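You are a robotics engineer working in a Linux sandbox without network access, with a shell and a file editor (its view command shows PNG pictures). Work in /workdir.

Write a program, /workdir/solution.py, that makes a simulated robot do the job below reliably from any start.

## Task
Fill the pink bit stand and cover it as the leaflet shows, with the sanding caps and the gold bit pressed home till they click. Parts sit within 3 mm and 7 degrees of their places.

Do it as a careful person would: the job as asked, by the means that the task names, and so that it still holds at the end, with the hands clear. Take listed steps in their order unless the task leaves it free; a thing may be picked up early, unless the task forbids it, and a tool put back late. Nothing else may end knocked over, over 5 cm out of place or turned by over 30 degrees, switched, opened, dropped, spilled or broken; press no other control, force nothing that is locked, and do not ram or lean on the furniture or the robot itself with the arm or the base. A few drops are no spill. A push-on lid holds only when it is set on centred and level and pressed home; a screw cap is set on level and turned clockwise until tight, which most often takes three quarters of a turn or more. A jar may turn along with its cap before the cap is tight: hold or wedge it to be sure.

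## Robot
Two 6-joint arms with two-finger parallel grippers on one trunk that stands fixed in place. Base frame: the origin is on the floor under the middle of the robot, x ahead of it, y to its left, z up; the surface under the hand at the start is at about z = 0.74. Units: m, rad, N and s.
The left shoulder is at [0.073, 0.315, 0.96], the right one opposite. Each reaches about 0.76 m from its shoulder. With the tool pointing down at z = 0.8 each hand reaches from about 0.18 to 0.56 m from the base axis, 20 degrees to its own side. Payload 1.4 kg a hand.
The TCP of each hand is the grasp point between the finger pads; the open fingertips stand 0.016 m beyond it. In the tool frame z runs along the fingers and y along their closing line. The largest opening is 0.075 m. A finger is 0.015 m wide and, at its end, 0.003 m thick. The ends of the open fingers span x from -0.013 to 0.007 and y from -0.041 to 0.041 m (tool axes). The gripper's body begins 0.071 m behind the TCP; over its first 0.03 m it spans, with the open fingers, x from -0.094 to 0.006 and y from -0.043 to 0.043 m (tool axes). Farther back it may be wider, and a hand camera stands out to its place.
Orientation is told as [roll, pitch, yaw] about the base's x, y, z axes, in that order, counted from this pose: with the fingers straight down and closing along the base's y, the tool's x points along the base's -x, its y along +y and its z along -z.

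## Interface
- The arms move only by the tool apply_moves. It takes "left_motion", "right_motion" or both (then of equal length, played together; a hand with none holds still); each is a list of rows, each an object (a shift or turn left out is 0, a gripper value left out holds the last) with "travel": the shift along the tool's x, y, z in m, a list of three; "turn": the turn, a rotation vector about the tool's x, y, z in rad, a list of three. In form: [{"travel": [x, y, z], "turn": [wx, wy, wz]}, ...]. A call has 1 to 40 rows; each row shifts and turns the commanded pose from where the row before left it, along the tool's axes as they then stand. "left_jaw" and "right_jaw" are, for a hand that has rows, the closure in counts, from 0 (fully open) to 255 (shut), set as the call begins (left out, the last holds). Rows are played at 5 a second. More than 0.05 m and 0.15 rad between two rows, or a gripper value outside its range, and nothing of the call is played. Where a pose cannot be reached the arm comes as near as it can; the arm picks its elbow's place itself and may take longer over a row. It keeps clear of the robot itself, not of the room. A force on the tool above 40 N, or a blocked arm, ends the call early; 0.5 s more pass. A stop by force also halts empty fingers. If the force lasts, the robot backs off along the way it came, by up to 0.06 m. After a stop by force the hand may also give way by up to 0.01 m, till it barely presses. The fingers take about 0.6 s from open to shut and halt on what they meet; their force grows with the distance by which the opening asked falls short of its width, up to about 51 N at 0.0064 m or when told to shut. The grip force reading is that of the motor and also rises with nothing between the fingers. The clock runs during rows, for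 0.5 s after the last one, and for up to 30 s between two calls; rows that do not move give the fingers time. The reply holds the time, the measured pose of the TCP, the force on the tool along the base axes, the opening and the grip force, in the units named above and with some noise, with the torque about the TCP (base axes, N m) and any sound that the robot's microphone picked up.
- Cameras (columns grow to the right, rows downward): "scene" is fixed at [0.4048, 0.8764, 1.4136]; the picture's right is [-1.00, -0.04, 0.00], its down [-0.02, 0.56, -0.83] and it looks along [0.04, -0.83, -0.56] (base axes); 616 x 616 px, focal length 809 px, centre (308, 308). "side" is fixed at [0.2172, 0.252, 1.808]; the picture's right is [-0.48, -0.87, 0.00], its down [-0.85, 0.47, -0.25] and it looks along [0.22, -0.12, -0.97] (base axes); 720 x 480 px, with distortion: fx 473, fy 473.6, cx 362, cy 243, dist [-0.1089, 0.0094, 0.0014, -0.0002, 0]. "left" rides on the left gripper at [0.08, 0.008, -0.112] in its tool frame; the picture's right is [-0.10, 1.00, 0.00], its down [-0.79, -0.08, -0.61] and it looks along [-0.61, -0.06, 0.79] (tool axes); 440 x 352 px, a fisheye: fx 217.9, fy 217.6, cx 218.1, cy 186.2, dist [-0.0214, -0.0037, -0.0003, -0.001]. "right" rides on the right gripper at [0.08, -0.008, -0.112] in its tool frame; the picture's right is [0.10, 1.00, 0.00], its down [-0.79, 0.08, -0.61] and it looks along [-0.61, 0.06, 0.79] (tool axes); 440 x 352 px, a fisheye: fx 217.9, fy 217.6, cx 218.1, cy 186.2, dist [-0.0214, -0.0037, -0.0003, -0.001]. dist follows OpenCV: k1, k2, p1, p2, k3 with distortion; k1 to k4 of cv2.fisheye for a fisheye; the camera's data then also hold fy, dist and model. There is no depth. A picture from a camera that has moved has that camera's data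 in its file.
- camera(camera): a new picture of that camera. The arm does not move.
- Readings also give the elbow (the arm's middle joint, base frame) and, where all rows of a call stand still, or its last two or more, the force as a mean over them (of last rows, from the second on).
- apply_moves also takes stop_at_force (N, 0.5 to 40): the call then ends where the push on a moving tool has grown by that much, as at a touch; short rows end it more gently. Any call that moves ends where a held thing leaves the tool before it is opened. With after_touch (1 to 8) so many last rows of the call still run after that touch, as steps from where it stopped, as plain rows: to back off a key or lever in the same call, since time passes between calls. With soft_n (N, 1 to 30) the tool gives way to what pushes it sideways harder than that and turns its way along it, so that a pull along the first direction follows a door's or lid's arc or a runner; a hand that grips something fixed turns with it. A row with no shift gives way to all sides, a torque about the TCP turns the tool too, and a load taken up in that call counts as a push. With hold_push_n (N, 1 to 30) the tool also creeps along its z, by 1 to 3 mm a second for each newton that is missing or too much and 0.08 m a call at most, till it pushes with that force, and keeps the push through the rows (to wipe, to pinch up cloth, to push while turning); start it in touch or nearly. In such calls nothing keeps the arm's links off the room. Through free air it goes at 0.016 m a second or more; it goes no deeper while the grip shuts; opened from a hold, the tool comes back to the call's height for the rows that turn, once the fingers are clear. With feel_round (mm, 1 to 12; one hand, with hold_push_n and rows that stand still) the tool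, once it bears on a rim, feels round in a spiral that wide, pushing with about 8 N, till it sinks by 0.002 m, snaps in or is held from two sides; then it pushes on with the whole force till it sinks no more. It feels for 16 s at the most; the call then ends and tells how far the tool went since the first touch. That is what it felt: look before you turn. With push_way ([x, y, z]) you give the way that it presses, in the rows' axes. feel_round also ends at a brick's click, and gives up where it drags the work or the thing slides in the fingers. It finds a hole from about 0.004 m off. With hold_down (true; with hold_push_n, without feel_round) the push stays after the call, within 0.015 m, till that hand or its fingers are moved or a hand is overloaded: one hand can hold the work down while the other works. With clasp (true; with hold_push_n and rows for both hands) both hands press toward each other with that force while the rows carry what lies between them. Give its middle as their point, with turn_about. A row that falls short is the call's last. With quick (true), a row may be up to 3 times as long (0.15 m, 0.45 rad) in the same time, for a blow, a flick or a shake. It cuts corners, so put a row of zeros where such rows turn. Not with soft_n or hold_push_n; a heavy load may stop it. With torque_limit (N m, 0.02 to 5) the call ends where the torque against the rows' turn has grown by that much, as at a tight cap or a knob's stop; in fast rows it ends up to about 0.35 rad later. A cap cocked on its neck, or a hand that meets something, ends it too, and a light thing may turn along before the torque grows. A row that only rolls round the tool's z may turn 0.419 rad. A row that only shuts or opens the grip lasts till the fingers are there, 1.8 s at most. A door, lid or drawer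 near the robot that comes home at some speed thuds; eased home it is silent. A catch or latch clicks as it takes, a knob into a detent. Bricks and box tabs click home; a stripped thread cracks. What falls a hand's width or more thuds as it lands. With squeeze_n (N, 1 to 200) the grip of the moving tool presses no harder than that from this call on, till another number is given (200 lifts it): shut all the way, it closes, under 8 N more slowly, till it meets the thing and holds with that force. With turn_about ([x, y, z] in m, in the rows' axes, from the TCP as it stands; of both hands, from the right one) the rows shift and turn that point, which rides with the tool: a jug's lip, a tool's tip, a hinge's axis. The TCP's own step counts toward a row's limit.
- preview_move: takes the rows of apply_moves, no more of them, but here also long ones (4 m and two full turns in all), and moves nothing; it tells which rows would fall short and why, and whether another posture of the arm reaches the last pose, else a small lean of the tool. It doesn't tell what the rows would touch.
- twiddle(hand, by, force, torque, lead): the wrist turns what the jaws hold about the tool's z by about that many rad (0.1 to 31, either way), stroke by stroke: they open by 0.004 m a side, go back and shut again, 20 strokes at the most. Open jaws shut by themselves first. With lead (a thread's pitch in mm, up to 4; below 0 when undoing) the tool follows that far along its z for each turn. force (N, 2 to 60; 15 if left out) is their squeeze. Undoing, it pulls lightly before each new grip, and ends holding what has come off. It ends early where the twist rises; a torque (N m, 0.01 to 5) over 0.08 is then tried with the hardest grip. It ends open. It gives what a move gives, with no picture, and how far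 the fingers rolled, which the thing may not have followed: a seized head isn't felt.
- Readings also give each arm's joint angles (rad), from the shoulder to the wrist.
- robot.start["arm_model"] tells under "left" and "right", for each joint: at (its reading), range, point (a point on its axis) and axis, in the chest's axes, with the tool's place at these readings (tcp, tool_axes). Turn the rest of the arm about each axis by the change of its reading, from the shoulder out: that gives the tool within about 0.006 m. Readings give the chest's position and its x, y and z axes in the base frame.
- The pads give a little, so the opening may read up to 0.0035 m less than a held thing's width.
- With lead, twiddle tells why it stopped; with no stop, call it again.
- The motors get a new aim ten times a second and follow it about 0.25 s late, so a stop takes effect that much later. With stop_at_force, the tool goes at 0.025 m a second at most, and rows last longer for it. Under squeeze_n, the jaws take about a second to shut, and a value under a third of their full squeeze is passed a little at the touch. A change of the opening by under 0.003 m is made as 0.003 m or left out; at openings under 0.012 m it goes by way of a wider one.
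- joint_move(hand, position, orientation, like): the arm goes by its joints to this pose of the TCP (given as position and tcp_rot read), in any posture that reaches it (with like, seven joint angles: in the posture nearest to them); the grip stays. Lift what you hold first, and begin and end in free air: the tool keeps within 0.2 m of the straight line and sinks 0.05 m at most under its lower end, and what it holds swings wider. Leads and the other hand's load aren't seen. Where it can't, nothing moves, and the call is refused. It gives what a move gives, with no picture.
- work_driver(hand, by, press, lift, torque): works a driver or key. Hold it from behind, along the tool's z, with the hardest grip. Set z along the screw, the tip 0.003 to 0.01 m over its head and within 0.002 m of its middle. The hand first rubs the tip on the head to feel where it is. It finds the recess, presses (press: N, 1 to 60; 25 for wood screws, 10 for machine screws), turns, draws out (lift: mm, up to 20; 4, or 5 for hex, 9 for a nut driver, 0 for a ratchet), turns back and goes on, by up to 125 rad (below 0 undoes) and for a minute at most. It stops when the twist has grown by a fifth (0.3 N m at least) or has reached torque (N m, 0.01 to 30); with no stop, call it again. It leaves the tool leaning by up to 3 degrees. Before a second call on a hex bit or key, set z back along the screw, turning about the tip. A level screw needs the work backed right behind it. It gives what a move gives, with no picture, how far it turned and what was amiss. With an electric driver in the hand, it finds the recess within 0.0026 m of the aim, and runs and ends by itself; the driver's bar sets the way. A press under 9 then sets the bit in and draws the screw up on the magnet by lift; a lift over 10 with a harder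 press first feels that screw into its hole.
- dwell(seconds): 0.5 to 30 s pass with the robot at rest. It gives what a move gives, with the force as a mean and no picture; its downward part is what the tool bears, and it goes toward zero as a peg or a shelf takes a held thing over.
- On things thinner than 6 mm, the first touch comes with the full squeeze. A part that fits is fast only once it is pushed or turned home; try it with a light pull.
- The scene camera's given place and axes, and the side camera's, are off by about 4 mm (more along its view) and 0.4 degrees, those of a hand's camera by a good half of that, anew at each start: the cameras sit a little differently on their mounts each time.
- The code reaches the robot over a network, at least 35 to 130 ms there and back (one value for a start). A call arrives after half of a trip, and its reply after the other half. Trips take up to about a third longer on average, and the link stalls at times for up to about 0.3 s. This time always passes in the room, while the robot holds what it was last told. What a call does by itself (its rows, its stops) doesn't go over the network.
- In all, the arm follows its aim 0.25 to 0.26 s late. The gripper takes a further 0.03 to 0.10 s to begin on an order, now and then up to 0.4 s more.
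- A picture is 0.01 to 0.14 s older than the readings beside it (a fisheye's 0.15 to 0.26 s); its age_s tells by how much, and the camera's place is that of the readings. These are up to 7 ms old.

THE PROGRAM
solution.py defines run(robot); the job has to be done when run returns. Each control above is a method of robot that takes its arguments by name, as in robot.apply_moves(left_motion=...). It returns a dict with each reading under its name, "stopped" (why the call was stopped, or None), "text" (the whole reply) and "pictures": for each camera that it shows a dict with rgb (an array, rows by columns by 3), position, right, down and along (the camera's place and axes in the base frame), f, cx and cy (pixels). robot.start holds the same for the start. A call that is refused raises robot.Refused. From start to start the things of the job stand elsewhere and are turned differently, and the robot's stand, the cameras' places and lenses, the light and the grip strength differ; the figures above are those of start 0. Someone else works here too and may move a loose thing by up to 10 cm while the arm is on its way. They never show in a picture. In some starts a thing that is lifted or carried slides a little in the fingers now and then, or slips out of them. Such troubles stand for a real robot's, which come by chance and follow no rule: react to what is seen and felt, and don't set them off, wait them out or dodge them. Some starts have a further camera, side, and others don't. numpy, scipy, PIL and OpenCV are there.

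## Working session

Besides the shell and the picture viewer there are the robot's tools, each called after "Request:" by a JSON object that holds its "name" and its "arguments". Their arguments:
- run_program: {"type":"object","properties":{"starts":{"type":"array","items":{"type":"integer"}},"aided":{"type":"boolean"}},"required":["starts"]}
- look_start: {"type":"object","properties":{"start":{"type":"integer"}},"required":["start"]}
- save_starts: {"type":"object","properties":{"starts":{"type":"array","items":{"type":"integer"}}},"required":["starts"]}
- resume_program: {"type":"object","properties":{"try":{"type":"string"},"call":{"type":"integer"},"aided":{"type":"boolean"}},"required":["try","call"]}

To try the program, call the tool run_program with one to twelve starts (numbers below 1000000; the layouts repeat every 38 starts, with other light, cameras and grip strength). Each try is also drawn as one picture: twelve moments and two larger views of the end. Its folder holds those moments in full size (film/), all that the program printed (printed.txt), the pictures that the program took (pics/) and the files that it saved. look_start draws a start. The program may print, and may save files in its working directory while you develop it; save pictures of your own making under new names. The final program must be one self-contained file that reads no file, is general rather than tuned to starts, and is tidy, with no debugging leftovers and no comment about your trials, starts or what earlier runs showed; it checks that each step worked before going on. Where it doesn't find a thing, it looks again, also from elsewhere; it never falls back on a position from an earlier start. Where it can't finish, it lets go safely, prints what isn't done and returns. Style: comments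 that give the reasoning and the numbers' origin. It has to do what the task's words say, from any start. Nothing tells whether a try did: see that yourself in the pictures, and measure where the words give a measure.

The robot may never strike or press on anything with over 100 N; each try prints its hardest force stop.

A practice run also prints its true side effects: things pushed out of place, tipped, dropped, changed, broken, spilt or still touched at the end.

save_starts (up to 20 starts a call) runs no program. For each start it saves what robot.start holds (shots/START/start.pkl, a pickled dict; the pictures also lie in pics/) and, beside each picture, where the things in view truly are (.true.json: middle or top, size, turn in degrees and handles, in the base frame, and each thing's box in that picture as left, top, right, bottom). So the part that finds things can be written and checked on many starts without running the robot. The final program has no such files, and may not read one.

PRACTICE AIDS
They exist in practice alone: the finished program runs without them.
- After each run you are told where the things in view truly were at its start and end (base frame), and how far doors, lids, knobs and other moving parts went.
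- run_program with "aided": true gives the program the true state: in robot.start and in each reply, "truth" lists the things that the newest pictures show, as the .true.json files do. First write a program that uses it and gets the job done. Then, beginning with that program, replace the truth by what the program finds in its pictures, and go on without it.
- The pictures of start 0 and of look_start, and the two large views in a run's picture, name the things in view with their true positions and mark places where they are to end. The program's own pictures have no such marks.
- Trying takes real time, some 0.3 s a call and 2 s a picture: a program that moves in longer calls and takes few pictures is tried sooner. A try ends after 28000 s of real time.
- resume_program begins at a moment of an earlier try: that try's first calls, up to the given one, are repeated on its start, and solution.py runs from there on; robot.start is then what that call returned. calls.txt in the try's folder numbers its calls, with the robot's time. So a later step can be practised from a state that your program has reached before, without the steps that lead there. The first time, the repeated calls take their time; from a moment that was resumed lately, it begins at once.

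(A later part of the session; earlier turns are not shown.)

```bash
cd /workdir/src; cat e_room.py f_rig.py
```

```text
from d_track import *


# ---------------------------------------------------------------- keeping clear

def tool_axes(azimuth, tilt, roll=0.0):
    """Tool orientations: pointing down, then swung by tilt toward the azimuth with the camera's side
    low (a negative tilt leans back, with the fingers' flare low), then rolled out of that plane."""
    azimuth, tilt, roll = np.broadcast_arrays(azimuth, tilt, roll)
    return spin(2, azimuth) @ spin(0, roll) @ spin(1, -tilt) @ frame(DOWN_POSE)


def placed(turns, points, origin=(0, 0, 0)):
    """Poses with these orientations whose point origin (tool frame) lies at the points."""
    M = np.array(turns)
    M[..., :3, 3] = points - M[..., :3, :3] @ np.asarray(origin, float)
    return M


def inverse_all(poses):
    M = np.zeros_like(poses)
    M[..., :3, :3], M[..., 3, 3] = np.swapaxes(poses[..., :3, :3], -1, -2), 1
    M[..., :3, 3] = -(poses[..., None, :3, 3] @ poses[..., :3, :3])[..., 0, :]
    return M


def carry_all(poses, points):
    return points @ np.swapaxes(poses[..., :3, :3], -1, -2) + poses[..., None, :3, 3]


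def bearing(hand, point):
    """Azimuth of a point from a hand's shoulder."""
    d = point - SHOULDER[hand]
    return np.arctan2(d[1], d[0])


def box_balls(box, step=6 * MM):
    """Points along a box's upper edges, which a flat side of the hand may meet between its own points."""
    (x0, y0, _), (x1, y1, z) = box.low, box.high
    p = [(x, y, z) for x in np.arange(x0, x1, step) for y in (y0, y1)]
    p += [(x, y, z) for y in np.arange(y0, y1, step) for x in (x0, x1)]
    return np.c_[carry(box.M, p), np.zeros(len(p))]


class Room:
    """Obstacles above the table: boxes, and balls as rows of x, y, z and radius."""

    def __init__(self, boxes=(), balls=()):
        self.boxes = list(boxes)
        self.balls = np.concatenate([np.zeros((0, 4)), *balls])

    def near(self, point, reach):
        return Room([box for box in self.boxes if box.distance(point) < reach],
                    [self.balls[norm(self.balls[:, :3] - point) < reach]])

    def distance(self, points):
        d = np.full(points.shape[:-1], 1.0)
        for box in self.boxes:
            d = np.minimum(d, box.distance(points))
        if len(self.balls):
            d = np.minimum(d, (norm(points[..., None, :] - self.balls[:, :3]) - self.balls[:, 3]).min(-1))
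        return d

    def clearance(self, poses, opening, enough=0.03):
        """Least distance of a hand in each pose from the obstacles, counted up to enough."""
        least, opening = np.full(len(poses), enough), np.broadcast_to(opening, len(poses))
        if self.boxes:
            points = carry_all(poses, hand_points(opening))
            tops = [box.corners()[:, 2].max() + enough for box in self.boxes]
            pose, k = np.nonzero(points[..., 2] < max(tops))
            points = points[pose, k]
            for box, top in zip(self.boxes, tops):
                low = points[:, 2] < top
                np.minimum.at(least, pose[low], box.distance(points[low]))
        # Most balls are plainly beyond the fingertips or beside the fingers.
        p = self.balls[:, :3] @ poses[:, :3, :3] - poses[:, None, :3, 3] @ poses[:, :3, :3]
        reach, back = enough + self.balls[:, 3], TIP - p[..., 2]
        pose, k = np.nonzero((back > -reach) & (np.abs(p[..., 1]) < opening[:, None] / 2 + 0.6 * back + 2 * reach))
        np.minimum.at(least, pose, hand_distance(p[pose, k], opening[pose]) - self.balls[k, 3])
        return least


def height_of_hand(poses, opening):
    """Height of a hand's lowest point over the table."""
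    up = poses[:, 2, :3]
    return (up @ SHUT_HAND.T + (up * np.reshape(opening, (-1, 1))) @ HAND_SPREAD.T).min(1) + poses[:, 2, 3] - TABLE


def arm_balls(arm, q):
    """Balls that enclose an arm from its elbow to the fingertips, for many postures."""
    frames = arm.chain(q, arm.true_links)
    elbow, wrist, yaw = (frames[i][..., :3, 3] for i in (2, 3, 4))
    links = np.stack([elbow + t * (wrist - elbow) for t in (0, 0.25, 0.5, 0.75, 1)] + [yaw], -2)
    centres = np.concatenate([links, carry_all(frames[-1], HAND_BALLS[:, :3])], -2)
    radii = np.r_[[0.055] * 6, HAND_BALLS[:, 3]]
    return np.concatenate([centres, np.broadcast_to(radii[:, None], centres.shape[:-1] + (1,))], -1)


def ball_gap(a, b):
    return (norm(a[..., :, None, :3] - b[..., None, :, :3]) - a[..., :, None, 3] - b[..., None, :, 3]).min((-1, -2))
from e_room import *


# ---------------------------------------------------------------- moving and looking

class Setback(Exception):
    """A step did not work; the job takes stock and tries again."""


NO_LOAD = np.zeros((0, 4))
# Out at the side, where a hand is in nobody's way.
PARKED = {hand: placed(tool_axes(side * 10 * DEG, 20 * DEG), np.array([0.25, side * 0.44, 0.96]))
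          for hand, side in (("left", 1), ("right", -1))}
TRAVEL_ROOM = 0.02                 # the tool cuts corners by about this much at full speed


def hand_clouds(pose, opening):
    """A hand as convex pieces: each finger in two (its flare is hollow), then the boxes."""
    points = hand_points(opening)
    fingers, boxes = points[:-27 * len(HAND_BOXES)], points[-27 * len(HAND_BOXES):]
    pieces = [fingers[(side * fingers[:, 1] > 0) & part]
              for side in (-1, 1) for part in (fingers[:, 2] > -0.034, fingers[:, 2] < -0.03)]
    return [carry(pose, p) for p in pieces + np.split(boxes, len(HAND_BOXES))]


def ball_cloud(balls):
    corners = unit(np.array(np.meshgrid(*[(-1, 0, 1)] * 3)).reshape(3, -1).T)
    return (balls[:, None, :3] + balls[:, None, 3:] * corners).reshape(-1, 3)


def within_reach(path):
    """The first part of a path, up to where a joint nears its limit."""
    return path[:max(np.cumprod(leeway(path) > 0.02).sum(), 1)]


class Rig:
    """Both arms. Poses are true ones, in the world's frame; only the rows go by the motors' readings."""

    def __init__(self, robot):
        self.robot, self.reply = robot, robot.start
        self.tracker = Tracker()
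        self.arms = self.tracker.arms
        self.aim = {hand: reading_pose(self.reply, hand) for hand in HANDS}     # what is commanded
        self.q = {hand: self.arms[hand].read_angles(self.aim[hand]) for hand in HANDS}
        self.gain = {hand: np.ones(3) for hand in HANDS}
        self.clicks = 0                    # how many have been heard
        for hand in HANDS:
            self.arms[hand].mount = inverse(self.aim[hand]) @ View(hand, robot.start["pictures"][hand]).told
        self.tracker.apply(0)

    def pose(self, hand):
        return self.arms[hand].pose(self.q[hand])

    def opening(self, hand):
        return max(round(self.reply[hand + "_opening"], 4), 1e-4)

    def play(self, hand, postures, hold=1, jaw=None, **options):
        """Command the postures, one to a row, and stay at the last one for some more rows."""
        poses = list(self.arms[hand].read_pose(np.array(postures))) if len(postures) else []
        poses += (poses or [self.aim[hand]])[-1:] * hold
        if jaw is not None:
            options[hand + "_jaw"] = int(round(255 * (1 - min(jaw / WIDE_OPEN, 1))))
        for first in range(0, len(poses), 40):
            chain = [self.aim[hand]] + poses[first:first + 40]
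            steps = [twist(inverse(a) @ b) for a, b in zip(chain, chain[1:])]
            rows = [{"travel": s[:3].tolist(), "turn": s[3:].tolist()} for s in steps]
            try:
                self.reply = self.robot.apply_moves(**{hand + "_motion": rows}, **options)
            except self.robot.Refused as refusal:
                raise Setback(f"a move was refused: {refusal}")
            self.aim[hand] = chain[-1]
            self.clicks += sum(line.startswith("heard") and ("snap" in line or "click" in line)
                               for line in self.reply["text"].splitlines())
            for h in HANDS:
                q = self.arms[h].read_angles(reading_pose(self.reply, h))
                self.tracker.joints_turned(h, q - self.q[h])
                self.q[h] = q
            trouble = self.reply["stopped"] or ("out of reach" in self.reply["text"] and "out of reach")
            if trouble:                      # the robot then goes on from where it is
                self.aim[hand] = reading_pose(self.reply, hand)
                raise Setback(f"the {hand} arm stopped: {trouble}")

    def push(self, hand):
        """The upward force on the tool; the joints' friction is in it."""
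        return self.reply[hand + "_contact_force"][2]

    def jaws(self, hand, opening, **options):
        self.play(hand, [], hold=3, jaw=opening, **options)

    def follow(self, hand, path, pace=0.04, **options):
        """Play a finely drawn path, slowly at both ends. What the command is ahead of the arm (its
        sag and friction) is kept, so that the tool does not jump at the start."""
        arm = self.arms[hand]
        path = path + arm.read_angles(self.aim[hand]) - self.q[hand]
        poses = arm.read_pose(path)
        # A row may hold 0.05 m and 0.15 rad, so a radian counts as a third of a metre.
        way = np.cumsum([0] + [max(d, a / 3) for d, a in map(gap, poses, poses[1:])])
        marks = [0]
        while marks[-1] < way[-1] or len(marks) < 2:
            marks.append(marks[-1] + min(pace, 0.01 + 0.8 * marks[-1], 0.005 + 0.6 * (way[-1] - marks[-1])))
        self.play(hand, np.stack([np.interp(marks[1:], way, joint) for joint in path.T], 1), **options)

    def straight(self, hand, start, goal):
        """Postures along the straight line between two poses."""
        d, a = gap(start, goal)
        steps = np.linspace(0, 1, int(max(d / 0.01, a / 0.05)) + 2)
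        return self.arms[hand].angles(np.array([blend(start, goal, t) for t in steps]))

    def move(self, hand, step, pace=0.02, **options):
        """Shift the tool in a straight line. It keeps the orientation that the soft wrist gives it."""
        path = self.straight(hand, self.pose(hand), shifted(self.pose(hand), step))
        if leeway(path).min() < 0:
            raise Setback("a straight move is out of reach")
        self.follow(hand, path, pace, **options)

    def bring(self, hand, origin, goal, pace=0.02):
        """Take a point of the tool straight to a place."""
        self.move(hand, goal - carry(self.pose(hand), origin), pace)

    def rise(self, hand, height):
        """Go straight up, as far as the arm can."""
        path = self.straight(hand, self.pose(hand), shifted(self.pose(hand), UP * height))
        self.follow(hand, within_reach(path), 0.02)

    def settle(self, hand, origin, goal, within=0.7 * MM, tries=4):
        """Correct until a point of the tool is at the goal; returns what is still missing. Friction
        leaves some 0.6 mm at random after each move, so a full correction would only chase that."""
        for left in range(tries, -1, -1):
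            miss = goal - carry(self.pose(hand), origin)
            if norm(miss) < within or not left:
                return miss
            step = 0.8 * miss * min(1, 0.012 / norm(miss))
            self.play(hand, [self.arms[hand].read_angles(shifted(self.aim[hand], step))], hold=0)

    def align(self, hand, goal, origin):
        """Go to a pose nearby, correcting the tool's turn as well as the place of a point of it."""
        for _ in range(4):
            self.follow(hand, self.straight(hand, self.pose(hand), goal), 0.015, hold=0)
            if gap(self.pose(hand), goal)[1] < 0.25 * DEG:
                break
        self.settle(hand, origin, carry(goal, origin), 0.5 * MM)

    def room_for(self, hand, postures, room, opening, load=NO_LOAD):
        """Least distance of the hand and its load (balls in the tool's frame) from anything."""
        poses = self.arms[hand].pose(postures)
        other = arm_balls(self.arms[OTHER[hand]], self.q[OTHER[hand]])
        least = [room.clearance(poses, opening), height_of_hand(poses, opening),
                 ball_gap(arm_balls(self.arms[hand], postures), other)]
        if len(load):
            centres = carry_all(poses, load[:, :3])
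            least.append((np.minimum(room.distance(centres), centres[..., 2] - TABLE) - load[:, 3]).min(1))
        return np.min(least, 0)

    def travel(self, hand, goal, room, load=NO_LOAD, jaw=None):
        """Go to a pose by the joints: directly if that is clear, else over the top or by the side."""
        arm, start = self.arms[hand], self.pose(hand)
        opening = round(max(self.opening(hand), jaw or 0), 3)
        routes = []
        for via in ([], [arm.angles(PARKED[hand])]):
            for lift in (0, 0.03, 0.06, 0.1, 0.15):
                up, down = (within_reach(self.straight(hand, M, shifted(M, UP * np.clip(0.98 - M[2, 3], 0, lift))))
                            for M in (start, goal))
                corners = [up[-1], *via, down[-1]]
                legs = [np.linspace(a, b, int(np.abs(b - a).max() / 0.04) + 2) for a, b in zip(corners, corners[1:])]
                path = np.concatenate([up, *legs, down[::-1]])
                clear = self.room_for(hand, path, room, opening, load)
                way = np.r_[0, np.cumsum(norm(np.diff(arm.pose(path)[:, :3, 3], axis=0)))]
                wanted = np.minimum(np.minimum(clear[0] + way / 4, clear[-1] + (way[-1] - way) / 4), TRAVEL_ROOM)
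                routes.append(((clear - wanted).min() - 0.02 * len(via), path))
                if (clear - wanted).min() > -2 * MM:
                    return self.follow(hand, path, jaw=jaw, hold=2)
        short, path = max(routes, key=lambda route: route[0])
        if short < -0.8 * TRAVEL_ROOM:
            raise Setback("no clear way for the " + hand + " hand")
        self.follow(hand, path, pace=0.02, jaw=jaw, hold=2)

    def viewpoints(self, hand, target, room, distances):
        """Clear poses from which a hand's camera sees a point above its fingers: (poses, sight lines)."""
        arm = self.arms[hand]
        azimuth, tilt, distance = (a.ravel() for a in np.meshgrid(
            bearing(hand, target) + np.arange(-120, 121, 15) * DEG, np.arange(-35, 61, 12) * DEG, distances))
        # The nearer the point, the higher in the picture it has to be for the fingers to pass over it.
        rise = np.interp(distance, (0.13, 0.2), (36 * DEG, 22 * DEG))
        sight = np.stack([0 * rise, -np.sin(rise), np.cos(rise)], 1) * distance[:, None] @ arm.true_mount[:3, :3].T
        turns = tool_axes(azimuth, tilt)
        sight = np.einsum("nij,nj->ni", turns[:, :3, :3], sight)
        poses = placed(turns, target - sight, arm.true_mount[:3, 3])
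        q = arm.angles(poses)
        good = (leeway(q) > 0.12) & (poses[:, 0, 3] > 0.2)
        good[good] = self.room_for(hand, q[good], room, round(self.opening(hand), 3)) > 0.022
        return poses[good], sight[good]

    def picture(self, hand):
        """A picture of a hand's camera, less its own fingers."""
        view = View(hand, self.robot.camera(camera=hand)["pictures"][hand])
        if self.opening(hand) > WIDE_OPEN - MM:
            self.tracker.see_fingers(view, hand, self.q[hand])
        view.pose = self.tracker.camera(hand, self.q[hand])
        view = view.without(hand_clouds(self.pose(hand), self.opening(hand))[:6], 1)
        self.gain[hand] = view.balance(self.gain[hand])
        return view

    def look(self, hand, marks, covers=()):
        """Take a picture and learn from the landmarks in it. covers are clouds of things that hide them."""
        view, other = self.picture(hand), OTHER[hand]
        links = arm_balls(self.arms[other], self.q[other])[:6]
        view = view.without(hand_clouds(self.pose(other), self.opening(other)) + [ball_cloud(links)], 4)
        bare = view.without(covers, 2)
        view.marks = [name for name in marks if self.tracker.follow(bare, hand, self.q[hand], name)]
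        view.pose = self.tracker.camera(hand, self.q[hand])
        return view
```

```bash
cd /workdir/src; cat g_parts.py
```

```text
from f_rig import *


# ---------------------------------------------------------------- colours
# Medians from balanced pictures. The first six are what the parts are seen against.

PALETTE = {"wood": (161, 131, 99), "shaded wood": (84, 65, 46), "tray": (72, 77, 80), "shaded tray": (38, 40, 40),
           "stand": (118, 85, 90), "shaded stand": (112, 68, 76), "orange": (171, 82, 29), "blue": (34, 61, 121),
           "green": (44, 103, 53), "yellow": (165, 136, 40), "pink": (158, 89, 109), "white": (171, 160, 154),
           "purple": (63, 40, 78), "red": (124, 38, 36), "cap": (97, 62, 47), "mandrel": (34, 31, 33),
           "gold": (89, 63, 24)}
COLOURS = list(PALETTE)
BACKGROUNDS = 6


def hue_and_light(rgb):
    """Two log ratios, which shading leaves alone, and the log brightness. The 8 tames dark noise."""
    r, g, b = np.moveaxis(np.log(np.asarray(rgb, np.float32) + 8), -1, 0)
    return r - g + 1j * (b - g), np.log(np.mean(rgb, -1, dtype=np.float32) + 8)


def colour_chances(rgb, behind):
    """For each pixel the chance of each colour of the palette; the rest is for none of them. The
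    tray's and the stand's colours count only where behind says that these may show, and shade is
    far likelier on a wall."""
    hue, light = (a[..., None] for a in hue_and_light(rgb))
    centre, level = hue_and_light(list(PALETTE.values()))
    off = (hue - centre) * np.conj(centre) / np.abs(centre)
    # Noise is some 2 grey levels; gloss and blur mostly make a colour paler, not different.
    sideways = 0.025 + 2 * np.exp(-light) + 0.05 * np.abs(centre)
    paler = sideways + 0.12 * np.abs(centre)
    misfit = (off.real / paler) ** 2 + (off.imag / sideways) ** 2 + ((light - level) / 0.42) ** 2
    likely = (1 + misfit / 8) ** -6 / (sideways * paler)
    for colour in ("tray", "stand"):
        likely[..., COLOURS.index(colour)] *= behind[colour]
        likely[..., COLOURS.index("shaded " + colour)] *= behind[colour] * (1 + 5 * behind["wall"])
    return likely / (likely.sum(-1, keepdims=True) + 0.5)


# ---------------------------------------------------------------- the small parts

SHANK, SHANK_RADIUS = 25 * MM, 1.2 * MM
OUTLINE_POINTS, OUTLINE_STEPS = 24, 46


def outlines(profile):
    """A head's silhouette at each angle between its axis and the sight line, as complex numbers (real
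    part toward the top): evenly spaced points and their outward normals."""
    table = []
    for slant in np.linspace(0, np.pi / 2, OUTLINE_STEPS):
        ring = circle(32)[:, :2] * (np.cos(slant), 1)
        points = np.concatenate([ring * r + (z * np.sin(slant), 0) for z, r in profile])
        hull = cv2.convexHull(points.astype(np.float32))[:, 0] @ np.array([1, 1j])
        hull = np.r_[hull, hull[:1]]
        way = np.r_[0, np.cumsum(np.abs(np.diff(hull)))]
        at = np.arange(OUTLINE_POINTS) * way[-1] / OUTLINE_POINTS
        before, here, after = (np.interp((at + d) % way[-1], way, hull) for d in (-0.7 * MM, 0, 0.7 * MM))
        table.append((here, -1j * (after - before) / np.abs(after - before)))
    return np.array(table, np.complex64)


class Part:
    """A bit, a cap or the handpiece. Its place is that of its head's middle, and its axis runs from foot
    to top. The profile has rows of height over the foot and radius; below it a bit has its shank."""

    def __init__(self, name, profile, waist=None):
        self.name, self.colour = name, name.split()[-1]
        self.profile = np.array(profile) * MM
        self.is_cap, self.is_bit = self.colour == "cap", self.profile[0, 0] > 0
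        self.length, self.radius = self.profile.max(0)
        self.middle = (self.profile[0, 0] + self.length) / 2
        self.waist = waist or self.profile[:2, 0].mean() + 3 * MM * self.is_cap      # where it is best held
        self.outlines = outlines(self.profile - (self.middle, 0))
        # Balls along the axis that fill it: offsets from the middle, and radii.
        z = np.linspace(self.profile[0, 0] + 0.6 * self.radius, self.length - 0.7 * self.radius,
                        4 if self.length < 0.06 else 12)
        shank = [(s, SHANK_RADIUS) for s in np.arange(SHANK_RADIUS, SHANK, 4 * MM) if self.is_bit]
        self.beads = np.r_[np.c_[z, np.interp(z, *self.profile.T)], np.reshape(shank, (-1, 2))] - (self.middle, 0)
        # Points on it with which it may rest on something, from the middle.
        rings = [np.c_[r * np.array([(1, 0), (0, 1), (-1, 0), (0, -1)]), [z] * 4] for z, r in self.profile]
        self.skin = np.concatenate(rings + [[(0, 0, z)] for z, _ in shank]) - UP * self.middle
        # Its radius at every millimetre of its height, for the pads. A mandrel has a steel collar.
        self.heights = np.arange(0.5 * MM, self.length, MM)
        self.radii = np.interp(self.heights, *self.profile.T, left=SHANK_RADIUS)
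        if self.colour == "mandrel":
            self.radii[(self.heights > SHANK) & (self.heights < self.profile[0, 0])] = self.radius + 1.2 * MM
        self.centre = self.axis = None                 # None while it is held or lost
        self.last = None                               # where to begin looking for it then

    def point(self, height):
        return self.centre + (height - self.middle) * self.axis

    def frame(self):
        """A frame at its foot, with z along it and y level."""
        level = unit(cross(UP, self.axis) + 1e-9 * EY)
        return frame(np.stack([cross(level, self.axis), level, self.axis], 1), self.point(0))

    def put(self, M):
        self.centre, self.axis = carry(M, UP * self.middle), M[:3, 2]

    def lose(self, near):
        self.last, self.centre, self.axis = near, None, None

    def come_to_rest(self, boxes):
        """Take out a small error in height: it stands or lies on the table, a box or a hole's floor."""
        skin = carry(self.frame(), self.skin + UP * self.middle)
        floor = np.full(len(skin), TABLE)
        for box in boxes:
            top = box.corners()[:, 2].max()
            over = box.distance(skin * (1, 1, 0) + UP * (top - 3 * MM)) < -1.5 * MM
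            floor[over] = np.maximum(floor[over], top - HOLE_DEPTH * (skin[over, 2].min(initial=1) < top - 7 * MM))
        gap = (skin[:, 2] - floor).min()
        if abs(gap) < 2.5 * MM:
            self.centre = self.centre - gap * UP

    def balls(self, M=None):
        M = self.frame() if M is None else M
        return np.c_[carry(M, (self.beads[:, :1] + self.middle) * UP), self.beads[:, 1]]


def make_parts():
    """Profiles in mm, measured from close pictures. The order is the leaflet's."""
    drum = [(25, 6), (42, 6)]
    bullet = [(25, 6), (34, 6), (40, 4.7), (44, 2.9), (47, 0.8)]
    dome = [(25, 6), (37, 6), (40.3, 4.6), (42, 2)]
    profiles = {"orange": drum, "blue": bullet, "green": dome, "yellow": drum, "pink": bullet, "white": dome,
                "small mandrel": [(27.5, 3.3), (36, 3.3), (39, 1.8)],
                "medium mandrel": [(27.5, 4.7), (39.5, 4.7), (43, 2.6)],
                "large mandrel": [(27.5, 6.2), (44, 6.2), (48, 3.5)],
                "small cap": [(0, 4.8), (13, 4.8), (14.6, 3.3)],
                "medium cap": [(0, 6.3), (16.7, 6.3), (19, 4.2)],
                "large cap": [(0, 7.8), (21, 7.8), (24, 5.3)],
                "purple": [(29, 6), (43, 6)],
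                "red": [(24.5, 6.5), (34.5, 6.5), (38.7, 5.2), (41, 2.5)],
                "gold": [(25, 3.3), (38, 3.3), (40, 2)]}
    parts = {name: Part(name, profile) for name, profile in profiles.items()}
    return dict(parts, handpiece=Part("handpiece", [(0, 9.7), (76, 9.7), (92, 6), (93, 5), (106, 5)], 62 * MM))


def backdrop(boxes, eye, points):
    """For an image of points: how far along the sight lines the nearest box is met (1 = at the
    point), and where the tray, the stand and an upright wall of theirs may show."""
    depth = np.full(points.shape[:2], 9, np.float32)
    behind = {colour: np.zeros(depth.shape, np.uint8) for colour in ("tray", "stand")}
    wall = np.zeros(depth.shape, np.uint8)
    for box in boxes:
        entry = box.entry(eye, points)
        nearer = entry < depth
        depth[nearer] = entry[nearer]
        wall[nearer] = box.local(eye + depth[nearer, None] * (points[nearer] - eye))[:, 2] < box.high[2] - 0.2 * MM
        if box.colour:
            behind[box.colour] |= cv2.dilate(np.uint8(entry < np.inf), np.ones((7, 7), np.uint8))
    behind["wall"] = cv2.dilate(wall, np.ones((3, 3), np.uint8))
    return depth, behind


def colour_peaks(views, boxes, colour, low, high, count):
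    """The places between two corners at which the views agree on a small patch of a colour."""
    step = 2.5 * MM
    cells = np.stack(np.meshgrid(*(np.arange(a, b, step, np.float32) for a, b in zip(low, high)), indexing="ij"), -1)
    votes, weight = np.zeros((2,) + cells.shape[:3], np.float32)
    for view in views:
        if "colours" not in view.shared:
            pixels = view.eye + view.rays(np.stack(np.indices(view.free.shape)[::-1], -1))
            depth, behind = backdrop(boxes, view.eye, pixels)
            chances = colour_chances(cv2.GaussianBlur(view.rgb, (0, 0), 0.7), behind)
            seen = np.where(chances.max(-1) > 0.4, chances.argmax(-1), -1)
            view.shared["colours"] = np.dstack([seen, depth]).astype(np.float32)
        if view.shared.get("region") != (*low, *high):
            uv, distance = view.project(cells), norm(cells - view.eye)
            seen, depth = np.moveaxis(view.read(uv, view.shared["colours"], cv2.INTER_NEAREST), -1, 0)
            w = (distance < depth) * view.shows(uv) * np.minimum(0.2 / distance, 1.2) ** 2
            view.shared.update(region=(*low, *high), cells=(seen.astype(np.int8), w.astype(np.float32)))
        seen, w = view.shared["cells"]
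        weight += w
        votes += w * (seen == COLOURS.index(colour))
    share = votes / (weight + 0.5)
    # A head stands out from what is round it; a wall of the same colour does not.
    score = ndimage.gaussian_filter(share, 0.9) - ndimage.gaussian_filter(share, (4, 4, 0))
    top = np.argwhere((score == ndimage.maximum_filter(score, 7)) & (score > 0.1))
    top = top[np.argsort(-score[tuple(top.T)])][:count]
    return [(score[tuple(i)], cells[tuple(i)].astype(float)) for i in top]


class Patches:
    """What some views show round one point, each redrawn as by a plain camera that looks straight at
    it. Places in a patch are complex numbers."""
    HALF, PITCH = 64, 0.7 * MM

    def __init__(self, views, point, colour, boxes, balls, most=6):
        steps = np.arange(-self.HALF, self.HALF + 1) * self.PITCH
        near = slice(self.HALF - 14, self.HALF + 15)
        self.boxes = [box for box in boxes if box.distance(point) < 0.08]
        self.balls = balls[norm(balls[:, :3] - point) < 0.05]
        found = []
        for view in views:
            if not view.shows(view.project(point + 8 * MM * np.r_[np.eye(3), -np.eye(3)])).any():
                continue
            sight, distance = unit(point - view.eye), norm(point - view.eye)
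            axes = np.array([*across(sight), sight])
            plane = point + steps[None, :, None] * axes[0] + steps[:, None, None] * axes[1]
            uv = view.project(plane)
            depth, behind = backdrop(self.boxes, view.eye, plane)
            depth *= distance * view.shows(uv)
            worth = np.mean(depth[near, near] > distance - 3 * MM) * min(0.17 / distance, 1.2) ** 2
            found.append((worth, view, axes, distance, uv, depth, behind))
        found = [f for f in sorted(found, key=lambda f: -f[0])[:most] if f[0] > 0.02]
        self.views = [f[1] for f in found]
        self.axes = np.reshape([f[2] for f in found], (-1, 3, 3))
        self.eyes = np.reshape([view.eye for view in self.views], (-1, 3))
        distance = np.array([f[3] for f in found])
        self.focal, self.weight = distance / self.PITCH, np.minimum(0.17 / distance, 1.2) ** 2
        self.origin = self.HALF + 1j * (self.HALF + len(steps) * np.arange(len(found)))
        if found:
            rgb = np.concatenate([f[1].read(f[4], how=cv2.INTER_CUBIC) for f in found]).clip(0)
            depth = np.concatenate([f[5] for f in found]).astype(np.float32)
            behind = {name: np.concatenate([f[6][name] for f in found]) for name in behind}
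            chances = colour_chances(cv2.GaussianBlur(rgb, (0, 0), 0.6), behind)
            # Another part's colour may lie in front of this one, so it tells less against it.
            own = chances[..., COLOURS.index(colour)]
            evidence = 1.3 * own - 0.3 - 0.7 * chances[..., :BACKGROUNDS].sum(-1)
            self.head = np.dstack([cv2.GaussianBlur(evidence.astype(np.float32), (0, 0), 0.8), depth])
            self.shank, self.wall = np.dstack([np.log(rgb + 20), depth]), behind["wall"].astype(np.float32)

    def project(self, points):
        """Places and depths of points (..., 3) in all patches (..., patches)."""
        c = np.einsum("vij,...j->...vi", self.axes, points) - np.einsum("vij,vj->vi", self.axes, self.eyes)
        return self.origin + self.focal * (c[..., 0] + 1j * c[..., 1]) / c[..., 2], c[..., 2]

    def read(self, image, places):
        uv = np.ascontiguousarray(places, np.complex64).view(np.float32).reshape(len(places), -1, 2)
        return cv2.remap(image, uv, None, cv2.INTER_LINEAR).reshape(places.shape + (-1,))

    def judge(self, part, centres, axes):
        """For each pose: the head's contrast summed over the views, the shank's (for a cap: its
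        mouth's), and how much of the head's outline is in sight."""
        at, depth = self.project(centres)
        run = self.project(centres + MM * axes)[0] - at + 1e-9
        scale = self.focal / depth
        sine, along = np.minimum(np.abs(run) / (MM * scale), 1), scale * run / np.abs(run)
        table = part.outlines[np.round(np.arcsin(sine) / (np.pi / 2) * (OUTLINE_STEPS - 1)).astype(int)]
        rim, normal = (table[:, :, k] * along[..., None].astype(np.complex64) for k in (0, 1))
        offsets = np.array([-2.2, -0.8, 0.8, 2.2], np.float32) * np.float32(MM)
        got = self.read(self.head, (at[..., None] + rim)[..., None] + normal[..., None] * offsets)
        shows = got[..., 1:3, 1] > depth[..., None, None] - 0.6 * part.radius
        shows = shows[..., 0] & shows[..., 1]
        contrast = (got[..., 0] @ np.array([0.2, 0.3, -0.3, -0.2], np.float32) - 0.3) * shows
        head, visible = contrast.mean(2) @ self.weight, shows.mean(2) @ self.weight

        if part.is_cap:              # the open end has a dark hollow, and the closed one has none
            near = np.where(np.sum(axes[:, None] * (centres[:, None] - self.eyes), -1) > 0, -1, 1)
            end = at + near * part.middle * sine * along
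            cosine = np.sqrt(1 - sine * sine)
            spots = 0.5 * part.radius * np.r_[0, np.exp(1j * np.arange(6) * np.pi / 3)]
            spots = end[..., None] + (spots.real * cosine[..., None] + 1j * spots.imag) * along[..., None]
            wall = (at - near * 0.5 * part.radius * cosine * along)[..., None] + 0.5j * part.radius * along[..., None] * [-1, 0, 1]
            got, body = self.read(self.shank, spots), self.read(self.shank, wall)[..., :3].mean((-1, -2))
            hollow = np.clip((body - np.sort(got[..., :3].mean(-1), -1)[..., 1] - 0.35) / 0.3, -1, 1)
            shows = (got[..., 0, 3] > depth - part.length) * (cosine > 0.4) * (sine > 0.3)
            return head, 0.12 * (-near * hollow * shows) @ self.weight, visible

        # A shank mirrors the room and has no colour of its own: it is a line unlike both its sides.
        # It ends at the foot, which tells it from the long lines that edges and shadows make.
        heights = np.r_[-8, -4, 2:23:4] * MM - part.middle
        place, deep = self.project(centres[:, None] + heights[:, None] * axes[:, None])
        got = self.read(self.shank, place[..., None] + 1j * along[:, None, :, None] * np.array([-2.4, 0, 2.4]) * MM)
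        sides = [np.abs(got[..., 1, :3] - got[..., k, :3]) @ np.ones(3, np.float32) / 3 for k in (0, 2)]
        shows = (got[..., 1, 3] > deep - MM) & (got[..., 0, 3] > 0) & (got[..., 2, 3] > 0)
        darker = got[..., 1, 1] < np.minimum(got[..., 0, 1], got[..., 2, 1])
        shows &= ~(darker & (self.read(self.wall, place)[..., 0] > 0.5))       # a low wall is a dark line, too
        shows &= np.abs(heights)[:, None] * sine[:, None] > -table[:, None, :, 0].real.min(-1) + 1.5 * MM
        line = (np.tanh(np.minimum(*sides) / 0.2) - np.r_[0, 0, [0.35] * 6][:, None]) * np.r_[-1, -1, [1.3] * 6][:, None]
        return head, ((line * shows).mean(1) * sine) @ self.weight, visible


def unrest(part, centres, axes, boxes, balls):
    """What speaks against poses of a part at rest: it is sunk into the table, a box or another part,
    it floats, or it is neither flat nor upright. An upright bit's shank may be in a hole."""
    level = unit(cross(axes, UP + 1e-6 * EX))
    points = centres[:, None] + part.skin @ np.stack([cross(axes, level), level, axes], 1)
    clear = np.min([points[..., 2] - TABLE] + [box.distance(points) for box in boxes], 0)
    shank = ~part.skin[:, :2].any(1)
    in_hole = (axes[:, 2] > 0.9) & np.any(shank & (clear < -2 * MM), 1)
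    gap = np.where(in_hole[:, None] & shank, points[..., 2] - (TABLE + TRAY_TOP - HOLE_DEPTH), clear).min(1)
    lean = np.arccos(np.clip(np.abs(axes[:, 2]), 0, 1))
    askew = np.minimum(np.minimum(lean, np.pi / 2 - lean) / (15 * DEG), 1)
    beads = centres[:, None] + part.beads[:, :1] * axes[:, None]
    overlap = part.beads[:, 1:] + balls[:, 3] - norm(beads[:, :, None] - balls[:, :3])
    return (np.maximum(-gap - MM, 0) / (20 * MM) + np.clip(overlap.max((1, 2), initial=0) / (25 * MM) - 0.03, 0, 0.2)
            + np.clip((gap - MM) / (60 * MM), 0, 0.08) + 0.03 * askew
            + (axes[:, 2] < -0.8) * (0.02 if part.is_cap else 0.1) - 0.06 * in_hole)


class Fit:
    """The best pose of a part in some patches, found by breeding: the best poses of each round have
    children that differ from them by less and less."""

    def __init__(self, part, patches, centre, axis, shift, turn):
        self.centre, self.axis = centre, axis
        self.score, self.quality, self.line, self.visible, self.merit = -1, 0, 0, 0, 0
        if not patches.views:
            return
        wide, total = turn > 0.5, patches.weight.sum()
        centres, axes = np.array([centre]), np.array([axis])
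        rounds = 11 if wide else 7
        for k, (ds, dt) in enumerate(zip(np.geomspace(shift, 0.12 * MM, rounds), np.geomspace(turn, 0.012, rounds))):
            n = (900 if k == 0 else 360) if wide else 200
            parent = np.arange(n) % len(centres)
            size = RANDOM.uniform(0.3, 1.3, (n, 1))
            new = unit(axes[parent] + size * dt * RANDOM.normal(size=(n, 3)))
            if wide and k == 0:
                new[::2] = unit(new[::2] * (1, 1, 0.05))
            if wide and k < 7:                           # a head alone hardly tells its ends apart
                new[RANDOM.random(n) < 0.3] *= -1
            centres = np.r_[centres, centres[parent] + size * ds * RANDOM.normal(size=(n, 3))]
            axes = np.r_[axes, new]
            head, line, visible = patches.judge(part, centres, axes)
            score = (head + 0.6 * line) / total - unrest(part, centres, axes, patches.boxes, patches.balls)
            best = np.argsort(-score)[:max((40 if wide else 24) - 4 * k, 6)]
            centres, axes = centres[best], axes[best]
        i = best[0]
        self.centre, self.axis, self.score, self.visible = centres[0], axes[0], score[i], visible[i]
        self.quality, self.line = head[i] / (visible[i] + 0.1) + 0.3, line[i] / total
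        self.merit = self.score * total / (0.7 * visible[i] + 0.3 * total + 0.05) + 0.3
```

```bash
cd /workdir/src; cat h_plan.py i_gauge.py
```

```text
from g_parts import *


# ---------------------------------------------------------------- planning a grasp
# Each way to do a step gets a risk, a rough chance of trouble, and the least risky is taken.
# A bit that lies flat can be carried straight to its hole only if it happens to point the right
# way: the hand has to lean back by 35 degrees to take it and forward by 55 to stand it up. Any other
# is first laid out on the bare end of the table, pointing that way.

SPINS = np.arange(0, 360, 10) * DEG
SLANTS = np.arange(-35, 66, 5) * DEG       # those at which a hand can hold a part upright
LET_GO = 6 * MM                            # the jaws open by this much to release a part


class Plan:
    """A hand at a pose, open by so much, round a part of that width whose frame in the tool's is held."""

    def __init__(self, risk=np.inf, hand=None, pose=None, opening=None, held=None, width=None):
        self.risk, self.hand, self.pose, self.opening, self.held, self.width = risk, hand, pose, opening, held, width


def held_frames(slant, skew, height, x, depth):
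    """Frames of a part in the tool's. slant is the angle from the fingers' direction to its foot, toward
    the camera, and skew its angle to the pads; the point at that height of its axis is at (x, 0, depth)."""
    M = spin(1, slant + np.pi) @ spin(0, skew)
    M[..., :3, 3] = np.stack(np.broadcast_arrays(x, 0, depth), -1) - np.asarray(height)[..., None] * M[..., :3, 2]
    return M


def slant_of(held):
    return np.arctan2(-held[..., 0, 2], -held[..., 2, 2])


def nearness(clearance):
    """Risk of passing a thing this closely, when place and motion are each good to a millimetre."""
    return np.where(clearance > 0, 0.25 * np.exp(-np.maximum(clearance, 0) / (1.4 * MM)), 0.25 - clearance / (12 * MM))


def pose_risks(arm, poses, opening, fixed, loose, lifts=(0,)):
    """Risk of having a hand in each pose, and at some heights over it, among things that give way
    and things that do not. What cannot be done at all has a risk over 1, which grows with the fault."""
    opening = np.broadcast_to(opening, len(poses))
    height = height_of_hand(poses, opening)
    risk = 0.15 * nearness(height) + np.maximum(-height, 0) / (3 * MM) + 8 * np.maximum(poses[:, 2, 2] + 0.42, 0)
    hopeful = risk < 3
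    risk[~hopeful] += 2
    at = np.flatnonzero(hopeful)
    raised = np.repeat(poses[None, at], len(lifts), 0)
    raised[..., 2, 3] += np.array(lifts)[:, None]
    free = leeway(arm.angles(raised[::max(len(lifts) - 1, 1)], 1)).min(0)
    risk[at] += 0.04 * np.exp(-np.maximum(free, 0) / 0.15) + 10 * np.clip(0.07 - free, 0, 0.2)
    at, raised = at[free > -0.1], raised[:, free > -0.1]
    hard, soft = (room.clearance(raised.reshape(-1, 4, 4), np.tile(opening[at], len(lifts)), 0.008)
                  .reshape(len(lifts), -1).min(0) for room in (fixed, loose))
    risk[at] += 0.7 * nearness(hard) + np.maximum(-hard, 0) / (4 * MM) + nearness(soft)
    return risk


def way_down(part):
    """Heights over a grasp or a goal at which the hand is checked; from the last it is clear of the part."""
    return np.array([0, 0.15, 0.35, 0.65, 1]) * max(0.034, 0.65 * part.length)


def grip_risks(part, slant, skew, height, x, depth):
    """How surely the pads close on a part: (risk, its frame once they have squared it, its width)."""
    by_ends = np.abs(skew) > 55 * DEG
    held = held_frames(slant, np.sign(skew) * by_ends * np.pi / 2, height, x, depth)
    inside = within_pad(carry_all(held, part.heights[:, None] * UP))
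    # The pads may meet what lies up to 1.5 mm outside them, and can count on what is as far inside.
    radius = np.where(inside > -1.5 * MM, part.radii, 0).max(1)
    inside = np.where(part.radii > radius[:, None] - 0.4 * MM, inside, -0.01)
    length, deepest = np.clip(inside / (1.5 * MM), 0, 1).sum(1), inside.max(1)
    balls = part.balls(np.eye(4))
    fouled = (balls[:, 3] - finger_distance(carry_all(held, balls[:, :3]), 2 * radius[:, None] + MM)).max(1)
    by_sides = 0.2 * np.exp(-length / 3) + np.maximum(fouled, 0) / (4 * MM) + 0.03 * (radius < 2 * MM) + 0.22 * skew ** 2
    ends = within_pad(carry_all(held_frames(slant, skew, height, x, depth), np.outer([0, part.length], UP))).min(1)
    deepest = np.where(by_ends, ends, deepest)
    risk = np.where(by_ends, (0.04 if part.is_cap else 0.14) + 0.3 * (np.abs(skew) - np.pi / 2) ** 2, by_sides)
    risk += 0.35 * np.exp(-np.maximum(deepest, 0) / (1.3 * MM)) + np.maximum(-deepest, 0) / (3 * MM)
    held[by_ends, 1, 3] = -held[by_ends, 1, 2] * part.length / 2
    return risk, held, np.where(by_ends, part.length, 2 * radius)


def goal_plan(arm, goal, held, width, fixed, loose, lifts):
    """Poses and risks, for every turn about its axis, of bringing a part in some holds to its goal."""
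    poses = goal @ spin(2, SPINS) @ inverse_all(held)[..., None, :, :]
    fixed, loose = fixed.near(goal[:3, 3], 0.3), loose.near(goal[:3, 3], 0.3)
    risks = pose_risks(arm, poses.reshape(-1, 4, 4), width + LET_GO, fixed, loose, lifts)
    return poses, risks.reshape(poses.shape[:-2])


def goal_risks(arm, part, goal, fixed, loose):
    """What each slant risks at the goal. The more a hand leans, the more it slips sideways as it pushes."""
    held = held_frames(SLANTS, 0 * SLANTS, part.waist + 0 * SLANTS, 0, 0.011)
    risks = goal_plan(arm, goal, held, 2 * part.radius, fixed, loose, way_down(part)[::4])[1]
    return risks.min(1) + 0.04 * SLANTS ** 2


def laying_rise(slant):
    """The least angle at which a part held at this slant can be let go over the table."""
    middle = np.where(slant > 0, 100 * DEG, -80 * DEG)
    return np.maximum(np.abs(slant - middle) - 45 * DEG, 0)


def best_grasp(arm, hand, part, onward, fixed, loose, tried=()):
    """The least risky way for a hand to take a part, found by breeding. onward gives what each slant
    risks at the goal; with None the part is only to be laid down elsewhere. tried are poses that failed."""
    M = part.frame()
    fixed, loose = fixed.near(part.centre, 0.22), loose.near(part.centre, 0.22)
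    # Genes: slant, skew, height, x, depth, turn about the part's axis, and what the jaws open beyond it.
    low = np.array([-np.pi, -np.pi / 2, 2 * MM, -6 * MM, 3 * MM, -np.pi, 4 * MM])
    high = np.array([np.pi, np.pi / 2, part.length - 2 * MM, 5 * MM, 15.5 * MM, np.pi, 24 * MM])
    if onward is not None:
        low[:3] = SLANTS[0], 0, max(part.profile[0, 0] + 2 * MM, part.waist - 10 * MM)
        high[:3] = SLANTS[-1], 0, min(high[2], part.waist + 10 * MM)
    genes = RANDOM.uniform(low, high, (5000, 7))
    genes[:, 3:5] = RANDOM.uniform((-1 * MM, 10 * MM), (3 * MM, 14 * MM), (len(genes), 2))
    if onward is None:
        genes[::3, 1] *= 0.2
        genes[1::3, 1:3] = np.c_[np.sign(genes[1::3, 1]) * np.pi / 2, 0 * genes[1::3, 1] + part.length / 2]
    scale = np.array([0.2, 0.2, 3 * MM, 1.5 * MM, 1.5 * MM, 0.2, 4 * MM])
    for k, size in enumerate(np.geomspace(1, 0.1, 9)):
        slant, skew, height, x, depth, turn, extra = genes.T
        poses = M @ spin(2, turn) @ inverse_all(held_frames(slant, skew, height, x, depth))
        if k == 0:                         # most are plainly out of the question
            keep = np.flatnonzero((poses[:, 2, 2] < -0.42) & (height_of_hand(poses, 0.02) > -5 * MM))
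            keep = keep[np.argsort(-np.minimum(leeway(arm.angles(poses[keep], 1)), 0.07), kind="stable")[:600]]
            if not len(keep):
                return Plan()
            genes, poses = genes[keep], poses[keep]
            slant, skew, height, x, depth, turn, extra = genes.T
        risk, held, width = grip_risks(part, slant, skew, height, x, depth)
        opening = np.minimum(width + extra, WIDE_OPEN)
        risk += pose_risks(arm, poses, opening, fixed, loose, way_down(part)[::2 if k < 5 else 1])
        if onward is None:
            risk += 0.12 * laying_rise(slant) * (np.abs(skew) < 55 * DEG)
        else:                              # its foot has to stand out, and the head must not swing
            risk += np.interp(slant, SLANTS, onward) + (width < 3 * MM)
            risk += 0.1 * np.clip(1 + within_pad(held[:, :3, 3]) / (4 * MM), 0, 3)
        for pose in tried:
            risk += 0.1 * np.exp(-np.abs(poses - pose)[:, :3].reshape(len(poses), -1).sum(1) / 0.8)
        order = np.argsort(risk)[:max(40 - 6 * k, 5)]
        i = order[0]
        plan = Plan(risk[i], hand, poses[i], opening[i], held[i], width[i])
        children = np.resize(genes[order], (170, 7)) + size * scale * RANDOM.normal(size=(170, 7)) * (RANDOM.random((170, 7)) < 0.6)
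        children[:, [0, 5]] = (children[:, [0, 5]] + np.pi) % (2 * np.pi) - np.pi
        genes = np.r_[genes[order], np.clip(children, low, high)]
    return plan


def lying_frames(part, places, headings, rise):
    """Frames of a part with its middle over the places, rising by an angle, just clear of the table."""
    turns = spin(2, headings) @ spin(1, np.pi / 2 - rise)
    middles = places + UP * (0.8 * MM - (part.skin @ turns[0, 2, :3]).min())
    return placed(np.tile(turns, (len(places), 1, 1)), np.repeat(middles, len(turns), 0), UP * part.middle)


def best_lay(arms, grasp, part, onward, fixed, loose):
    """Where to lay a held part so that a hand can take it leaning back: (plan, the part's frame).
    onward gives, by hand, what that risks at the goal."""
    side = 1 if grasp.hand == "left" else -1
    places = grid([0.27, 0.31, 0.35], side * np.arange(-0.1, 0.46, 0.05), TABLE).reshape(-1, 3)
    headings = np.arange(0, 360, 20) * DEG
    flat = lying_frames(part, places, headings, 0)
    leaning = flat @ inverse(held_frames(55 * DEG, 0, part.waist, 0, 0.0135))
    later = np.min([risk + pose_risks(arms[hand], leaning, 0.025, fixed, loose) for hand, risk in onward.items()], 0)
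    # It should lie well apart from all else, so that it is easy to see and may roll a little.
    beads = carry_all(flat, part.balls(np.eye(4))[:, :3])
    later = np.minimum(later, 1) + 0.3 * np.exp(-np.minimum(fixed.distance(beads), loose.distance(beads)).min(1) / 0.025)
    order = np.argsort(later + 0.03 * RANDOM.random(len(later)))[:100]
    best, opening = (Plan(), None), min(grasp.width + LET_GO, WIDE_OPEN)
    for rise in np.array([0, 25, -25, 50, -50]) * DEG:           # let go at an angle, it falls over by itself
        if 0.12 * abs(rise) + later[order].min() < best[0].risk:
            frames = lying_frames(part, places, headings, rise)[order]
            poses = (frames[:, None] @ spin(2, SPINS) @ inverse(grasp.held)).reshape(-1, 4, 4)
            drop = np.maximum(1.5 * MM - height_of_hand(poses, opening), 0)
            poses[:, 2, 3] += drop
            risks = pose_risks(arms[grasp.hand], poses, opening, fixed, loose) + drop / (80 * MM) + 0.12 * abs(rise)
            risks += np.repeat(later[order], len(SPINS))
            i = risks.argmin()
            if risks[i] < best[0].risk:
                best = Plan(risks[i], grasp.hand, poses[i], opening, grasp.held, grasp.width), frames[i // len(SPINS)]
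    return best
from h_plan import *


# ---------------------------------------------------------------- a part in the fingers
# The pads centre a part between them, but where it sits along and across them, and at what slant,
# only a look from the side tells. One hand shows it to the other over the bare end of the table.

GAUGE_POINT = np.array([0.29, 0, 0.92])
# The fingers' side view (mm, x and z in the tool's frame), a mean over many such pictures.
STRAIGHT_SIDE = np.array([(6.5, 8), (6.5, -30)]) * MM
FLARE_SIDE = np.array([(-14.0, 6), (-16, 4), (-23, -4), (-30, -12), (-37.6, -20)]) * MM


def gauge_poses(arms, hand):
    """Poses of the hand that shows and the hand that looks, whose camera sights along the closing line."""
    side = 1 if hand == "left" else -1
    showing = placed(tool_axes(0, 35 * DEG, -side * 50 * DEG), GAUGE_POINT, (0.008, 0, 0.014))
    eye = GAUGE_POINT + 0.125 * showing[:3, 1] * np.sign(showing[2, 1])
    looking = placed(tool_axes(-side * 30 * DEG, -32 * DEG, side * 35 * DEG), eye, arms[OTHER[hand]].true_mount[:3, 3])
    return showing, looking


def finger_sides(eye, opening):
    """Outline of both fingers from the side: at each height, the outermost of their four edges."""
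    edges = []
    for corners, outward in ((STRAIGHT_SIDE, EX), (FLARE_SIDE, -EX)):
        z = np.linspace(corners[0, 1], corners[-1, 1], 21)
        x, y = np.interp(-z, -corners[:, 1], corners[:, 0]), opening / 2 + np.interp(z, FINGER_Z, FINGER_THICK)
        four = np.array([np.stack([x, v + 0 * z, z], 1) for v in (-y, -opening / 2, opening / 2, y)])
        tangent = unit(np.gradient(four[1], axis=0))
        normal = unit(cross(tangent, four[1] - eye))
        normal *= np.sign(normal @ outward)[:, None]
        outermost = np.sum(unit(four - eye) * normal, -1).argmax(0)
        edges.append(Edges(four[outermost, np.arange(len(z))], tangent, normal, -LIGHT))
    return Edges(*Edges.join(edges).fields()[:4])


def part_sides(part, eye):
    """Outline of a part (in its own frame, as is the eye) that is seen from the side, against wood."""
    sideways = unit(cross(UP, eye))
    nearward = cross(sideways, UP)
    steel = part.heights < part.profile[0, 0]
    weight = np.where(steel[:, None], -LIGHT, unit(np.array(PALETTE.get(part.colour, WOOD / 2)) - WOOD))
    slope = np.gradient(part.radii, part.heights)
    even = np.abs(slope) < 0.7
    edges = [Edges(part.heights[:, None] * UP + side * part.radii[:, None] * sideways,
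                   unit(UP + side * slope[:, None] * sideways), side * sideways, weight).only(even) for side in (-1, 1)]
    # Of the foot's circle the half shows that lies outermost as the eye sees it.
    c = np.linspace(-0.6, 0.6, 9)[:, None]
    foot = part.radii[0] * (c * sideways - np.sign(eye[2]) * np.sqrt(1 - c * c) * -nearward)
    return Edges.join([Edges(*Edges.join(edges).fields()[:4]), Edges(foot, sideways, -UP, weight[0])])


def side_view(view, tool, opening):
    """The other hand's picture less the fingers, with its pose in their frame; None if they are not found."""
    view = view.seen_from(tool)
    fingers = finger_sides(view.eye, opening)
    shift, _ = best_shift(view, fingers, 22)
    middle = fingers.point.mean(0)
    first = view.rays(view.project(middle) + shift) * norm(middle - view.eye) + view.eye - middle
    spread = np.diag([5 * MM, 3 * MM, 5 * MM, 0.012, 0.03, 0.012]) ** 2
    motion, _, agreeing = register(view, fingers, spread, np.r_[first, 0, 0, 0], 5)
    if agreeing < 0.55 * len(fingers.point):
        return None
    view = view.seen_from(motion).without(hand_clouds(np.eye(4), opening)[:4], 2)
    view.shared = {}
    return view


def gauge(view, part, expected):
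    """How much of a held part's outline is found in a side view, and its frame in the tool's frame.
    It may have slid, swung about the middle of the grip, or been taken the other way round."""
    turned = expected @ frame(rot(EY * np.pi), UP * 2 * part.middle)
    pivot, tries = np.array([0, 0, 0.008]), []
    for start, doubt in ((expected, 0), (turned, 20)):
        for swing in np.arange(-42, 43, 3) * DEG:
            M = frame(rot(EY * swing), pivot) @ frame(None, -pivot) @ start
            local = view.seen_from(M)
            shift, votes = best_shift(local, part_sides(part, local.eye), 14)
            ray = view.rays(view.project(M[:3, 3]) + shift)
            tries.append((votes - 6 * abs(swing) - doubt, frame(M[:3, :3], view.eye - ray * view.eye[1] / ray[1])))
    M = max(tries, key=lambda t: t[0])[1]
    local = view.seen_from(M)
    edges = part_sides(part, local.eye)
    in_plane = np.kron(np.eye(2), M[:3, :3].T) * [1.5 * MM, 1e-5, 1.5 * MM, 1e-4, 0.06, 1e-4]
    motion, _, agreeing = register(local, edges, in_plane @ in_plane.T, reach=5)
    seen = local.shows(local.project(carry(motion, edges.point))).sum()
    return agreeing / (seen + 3), M @ motion
```

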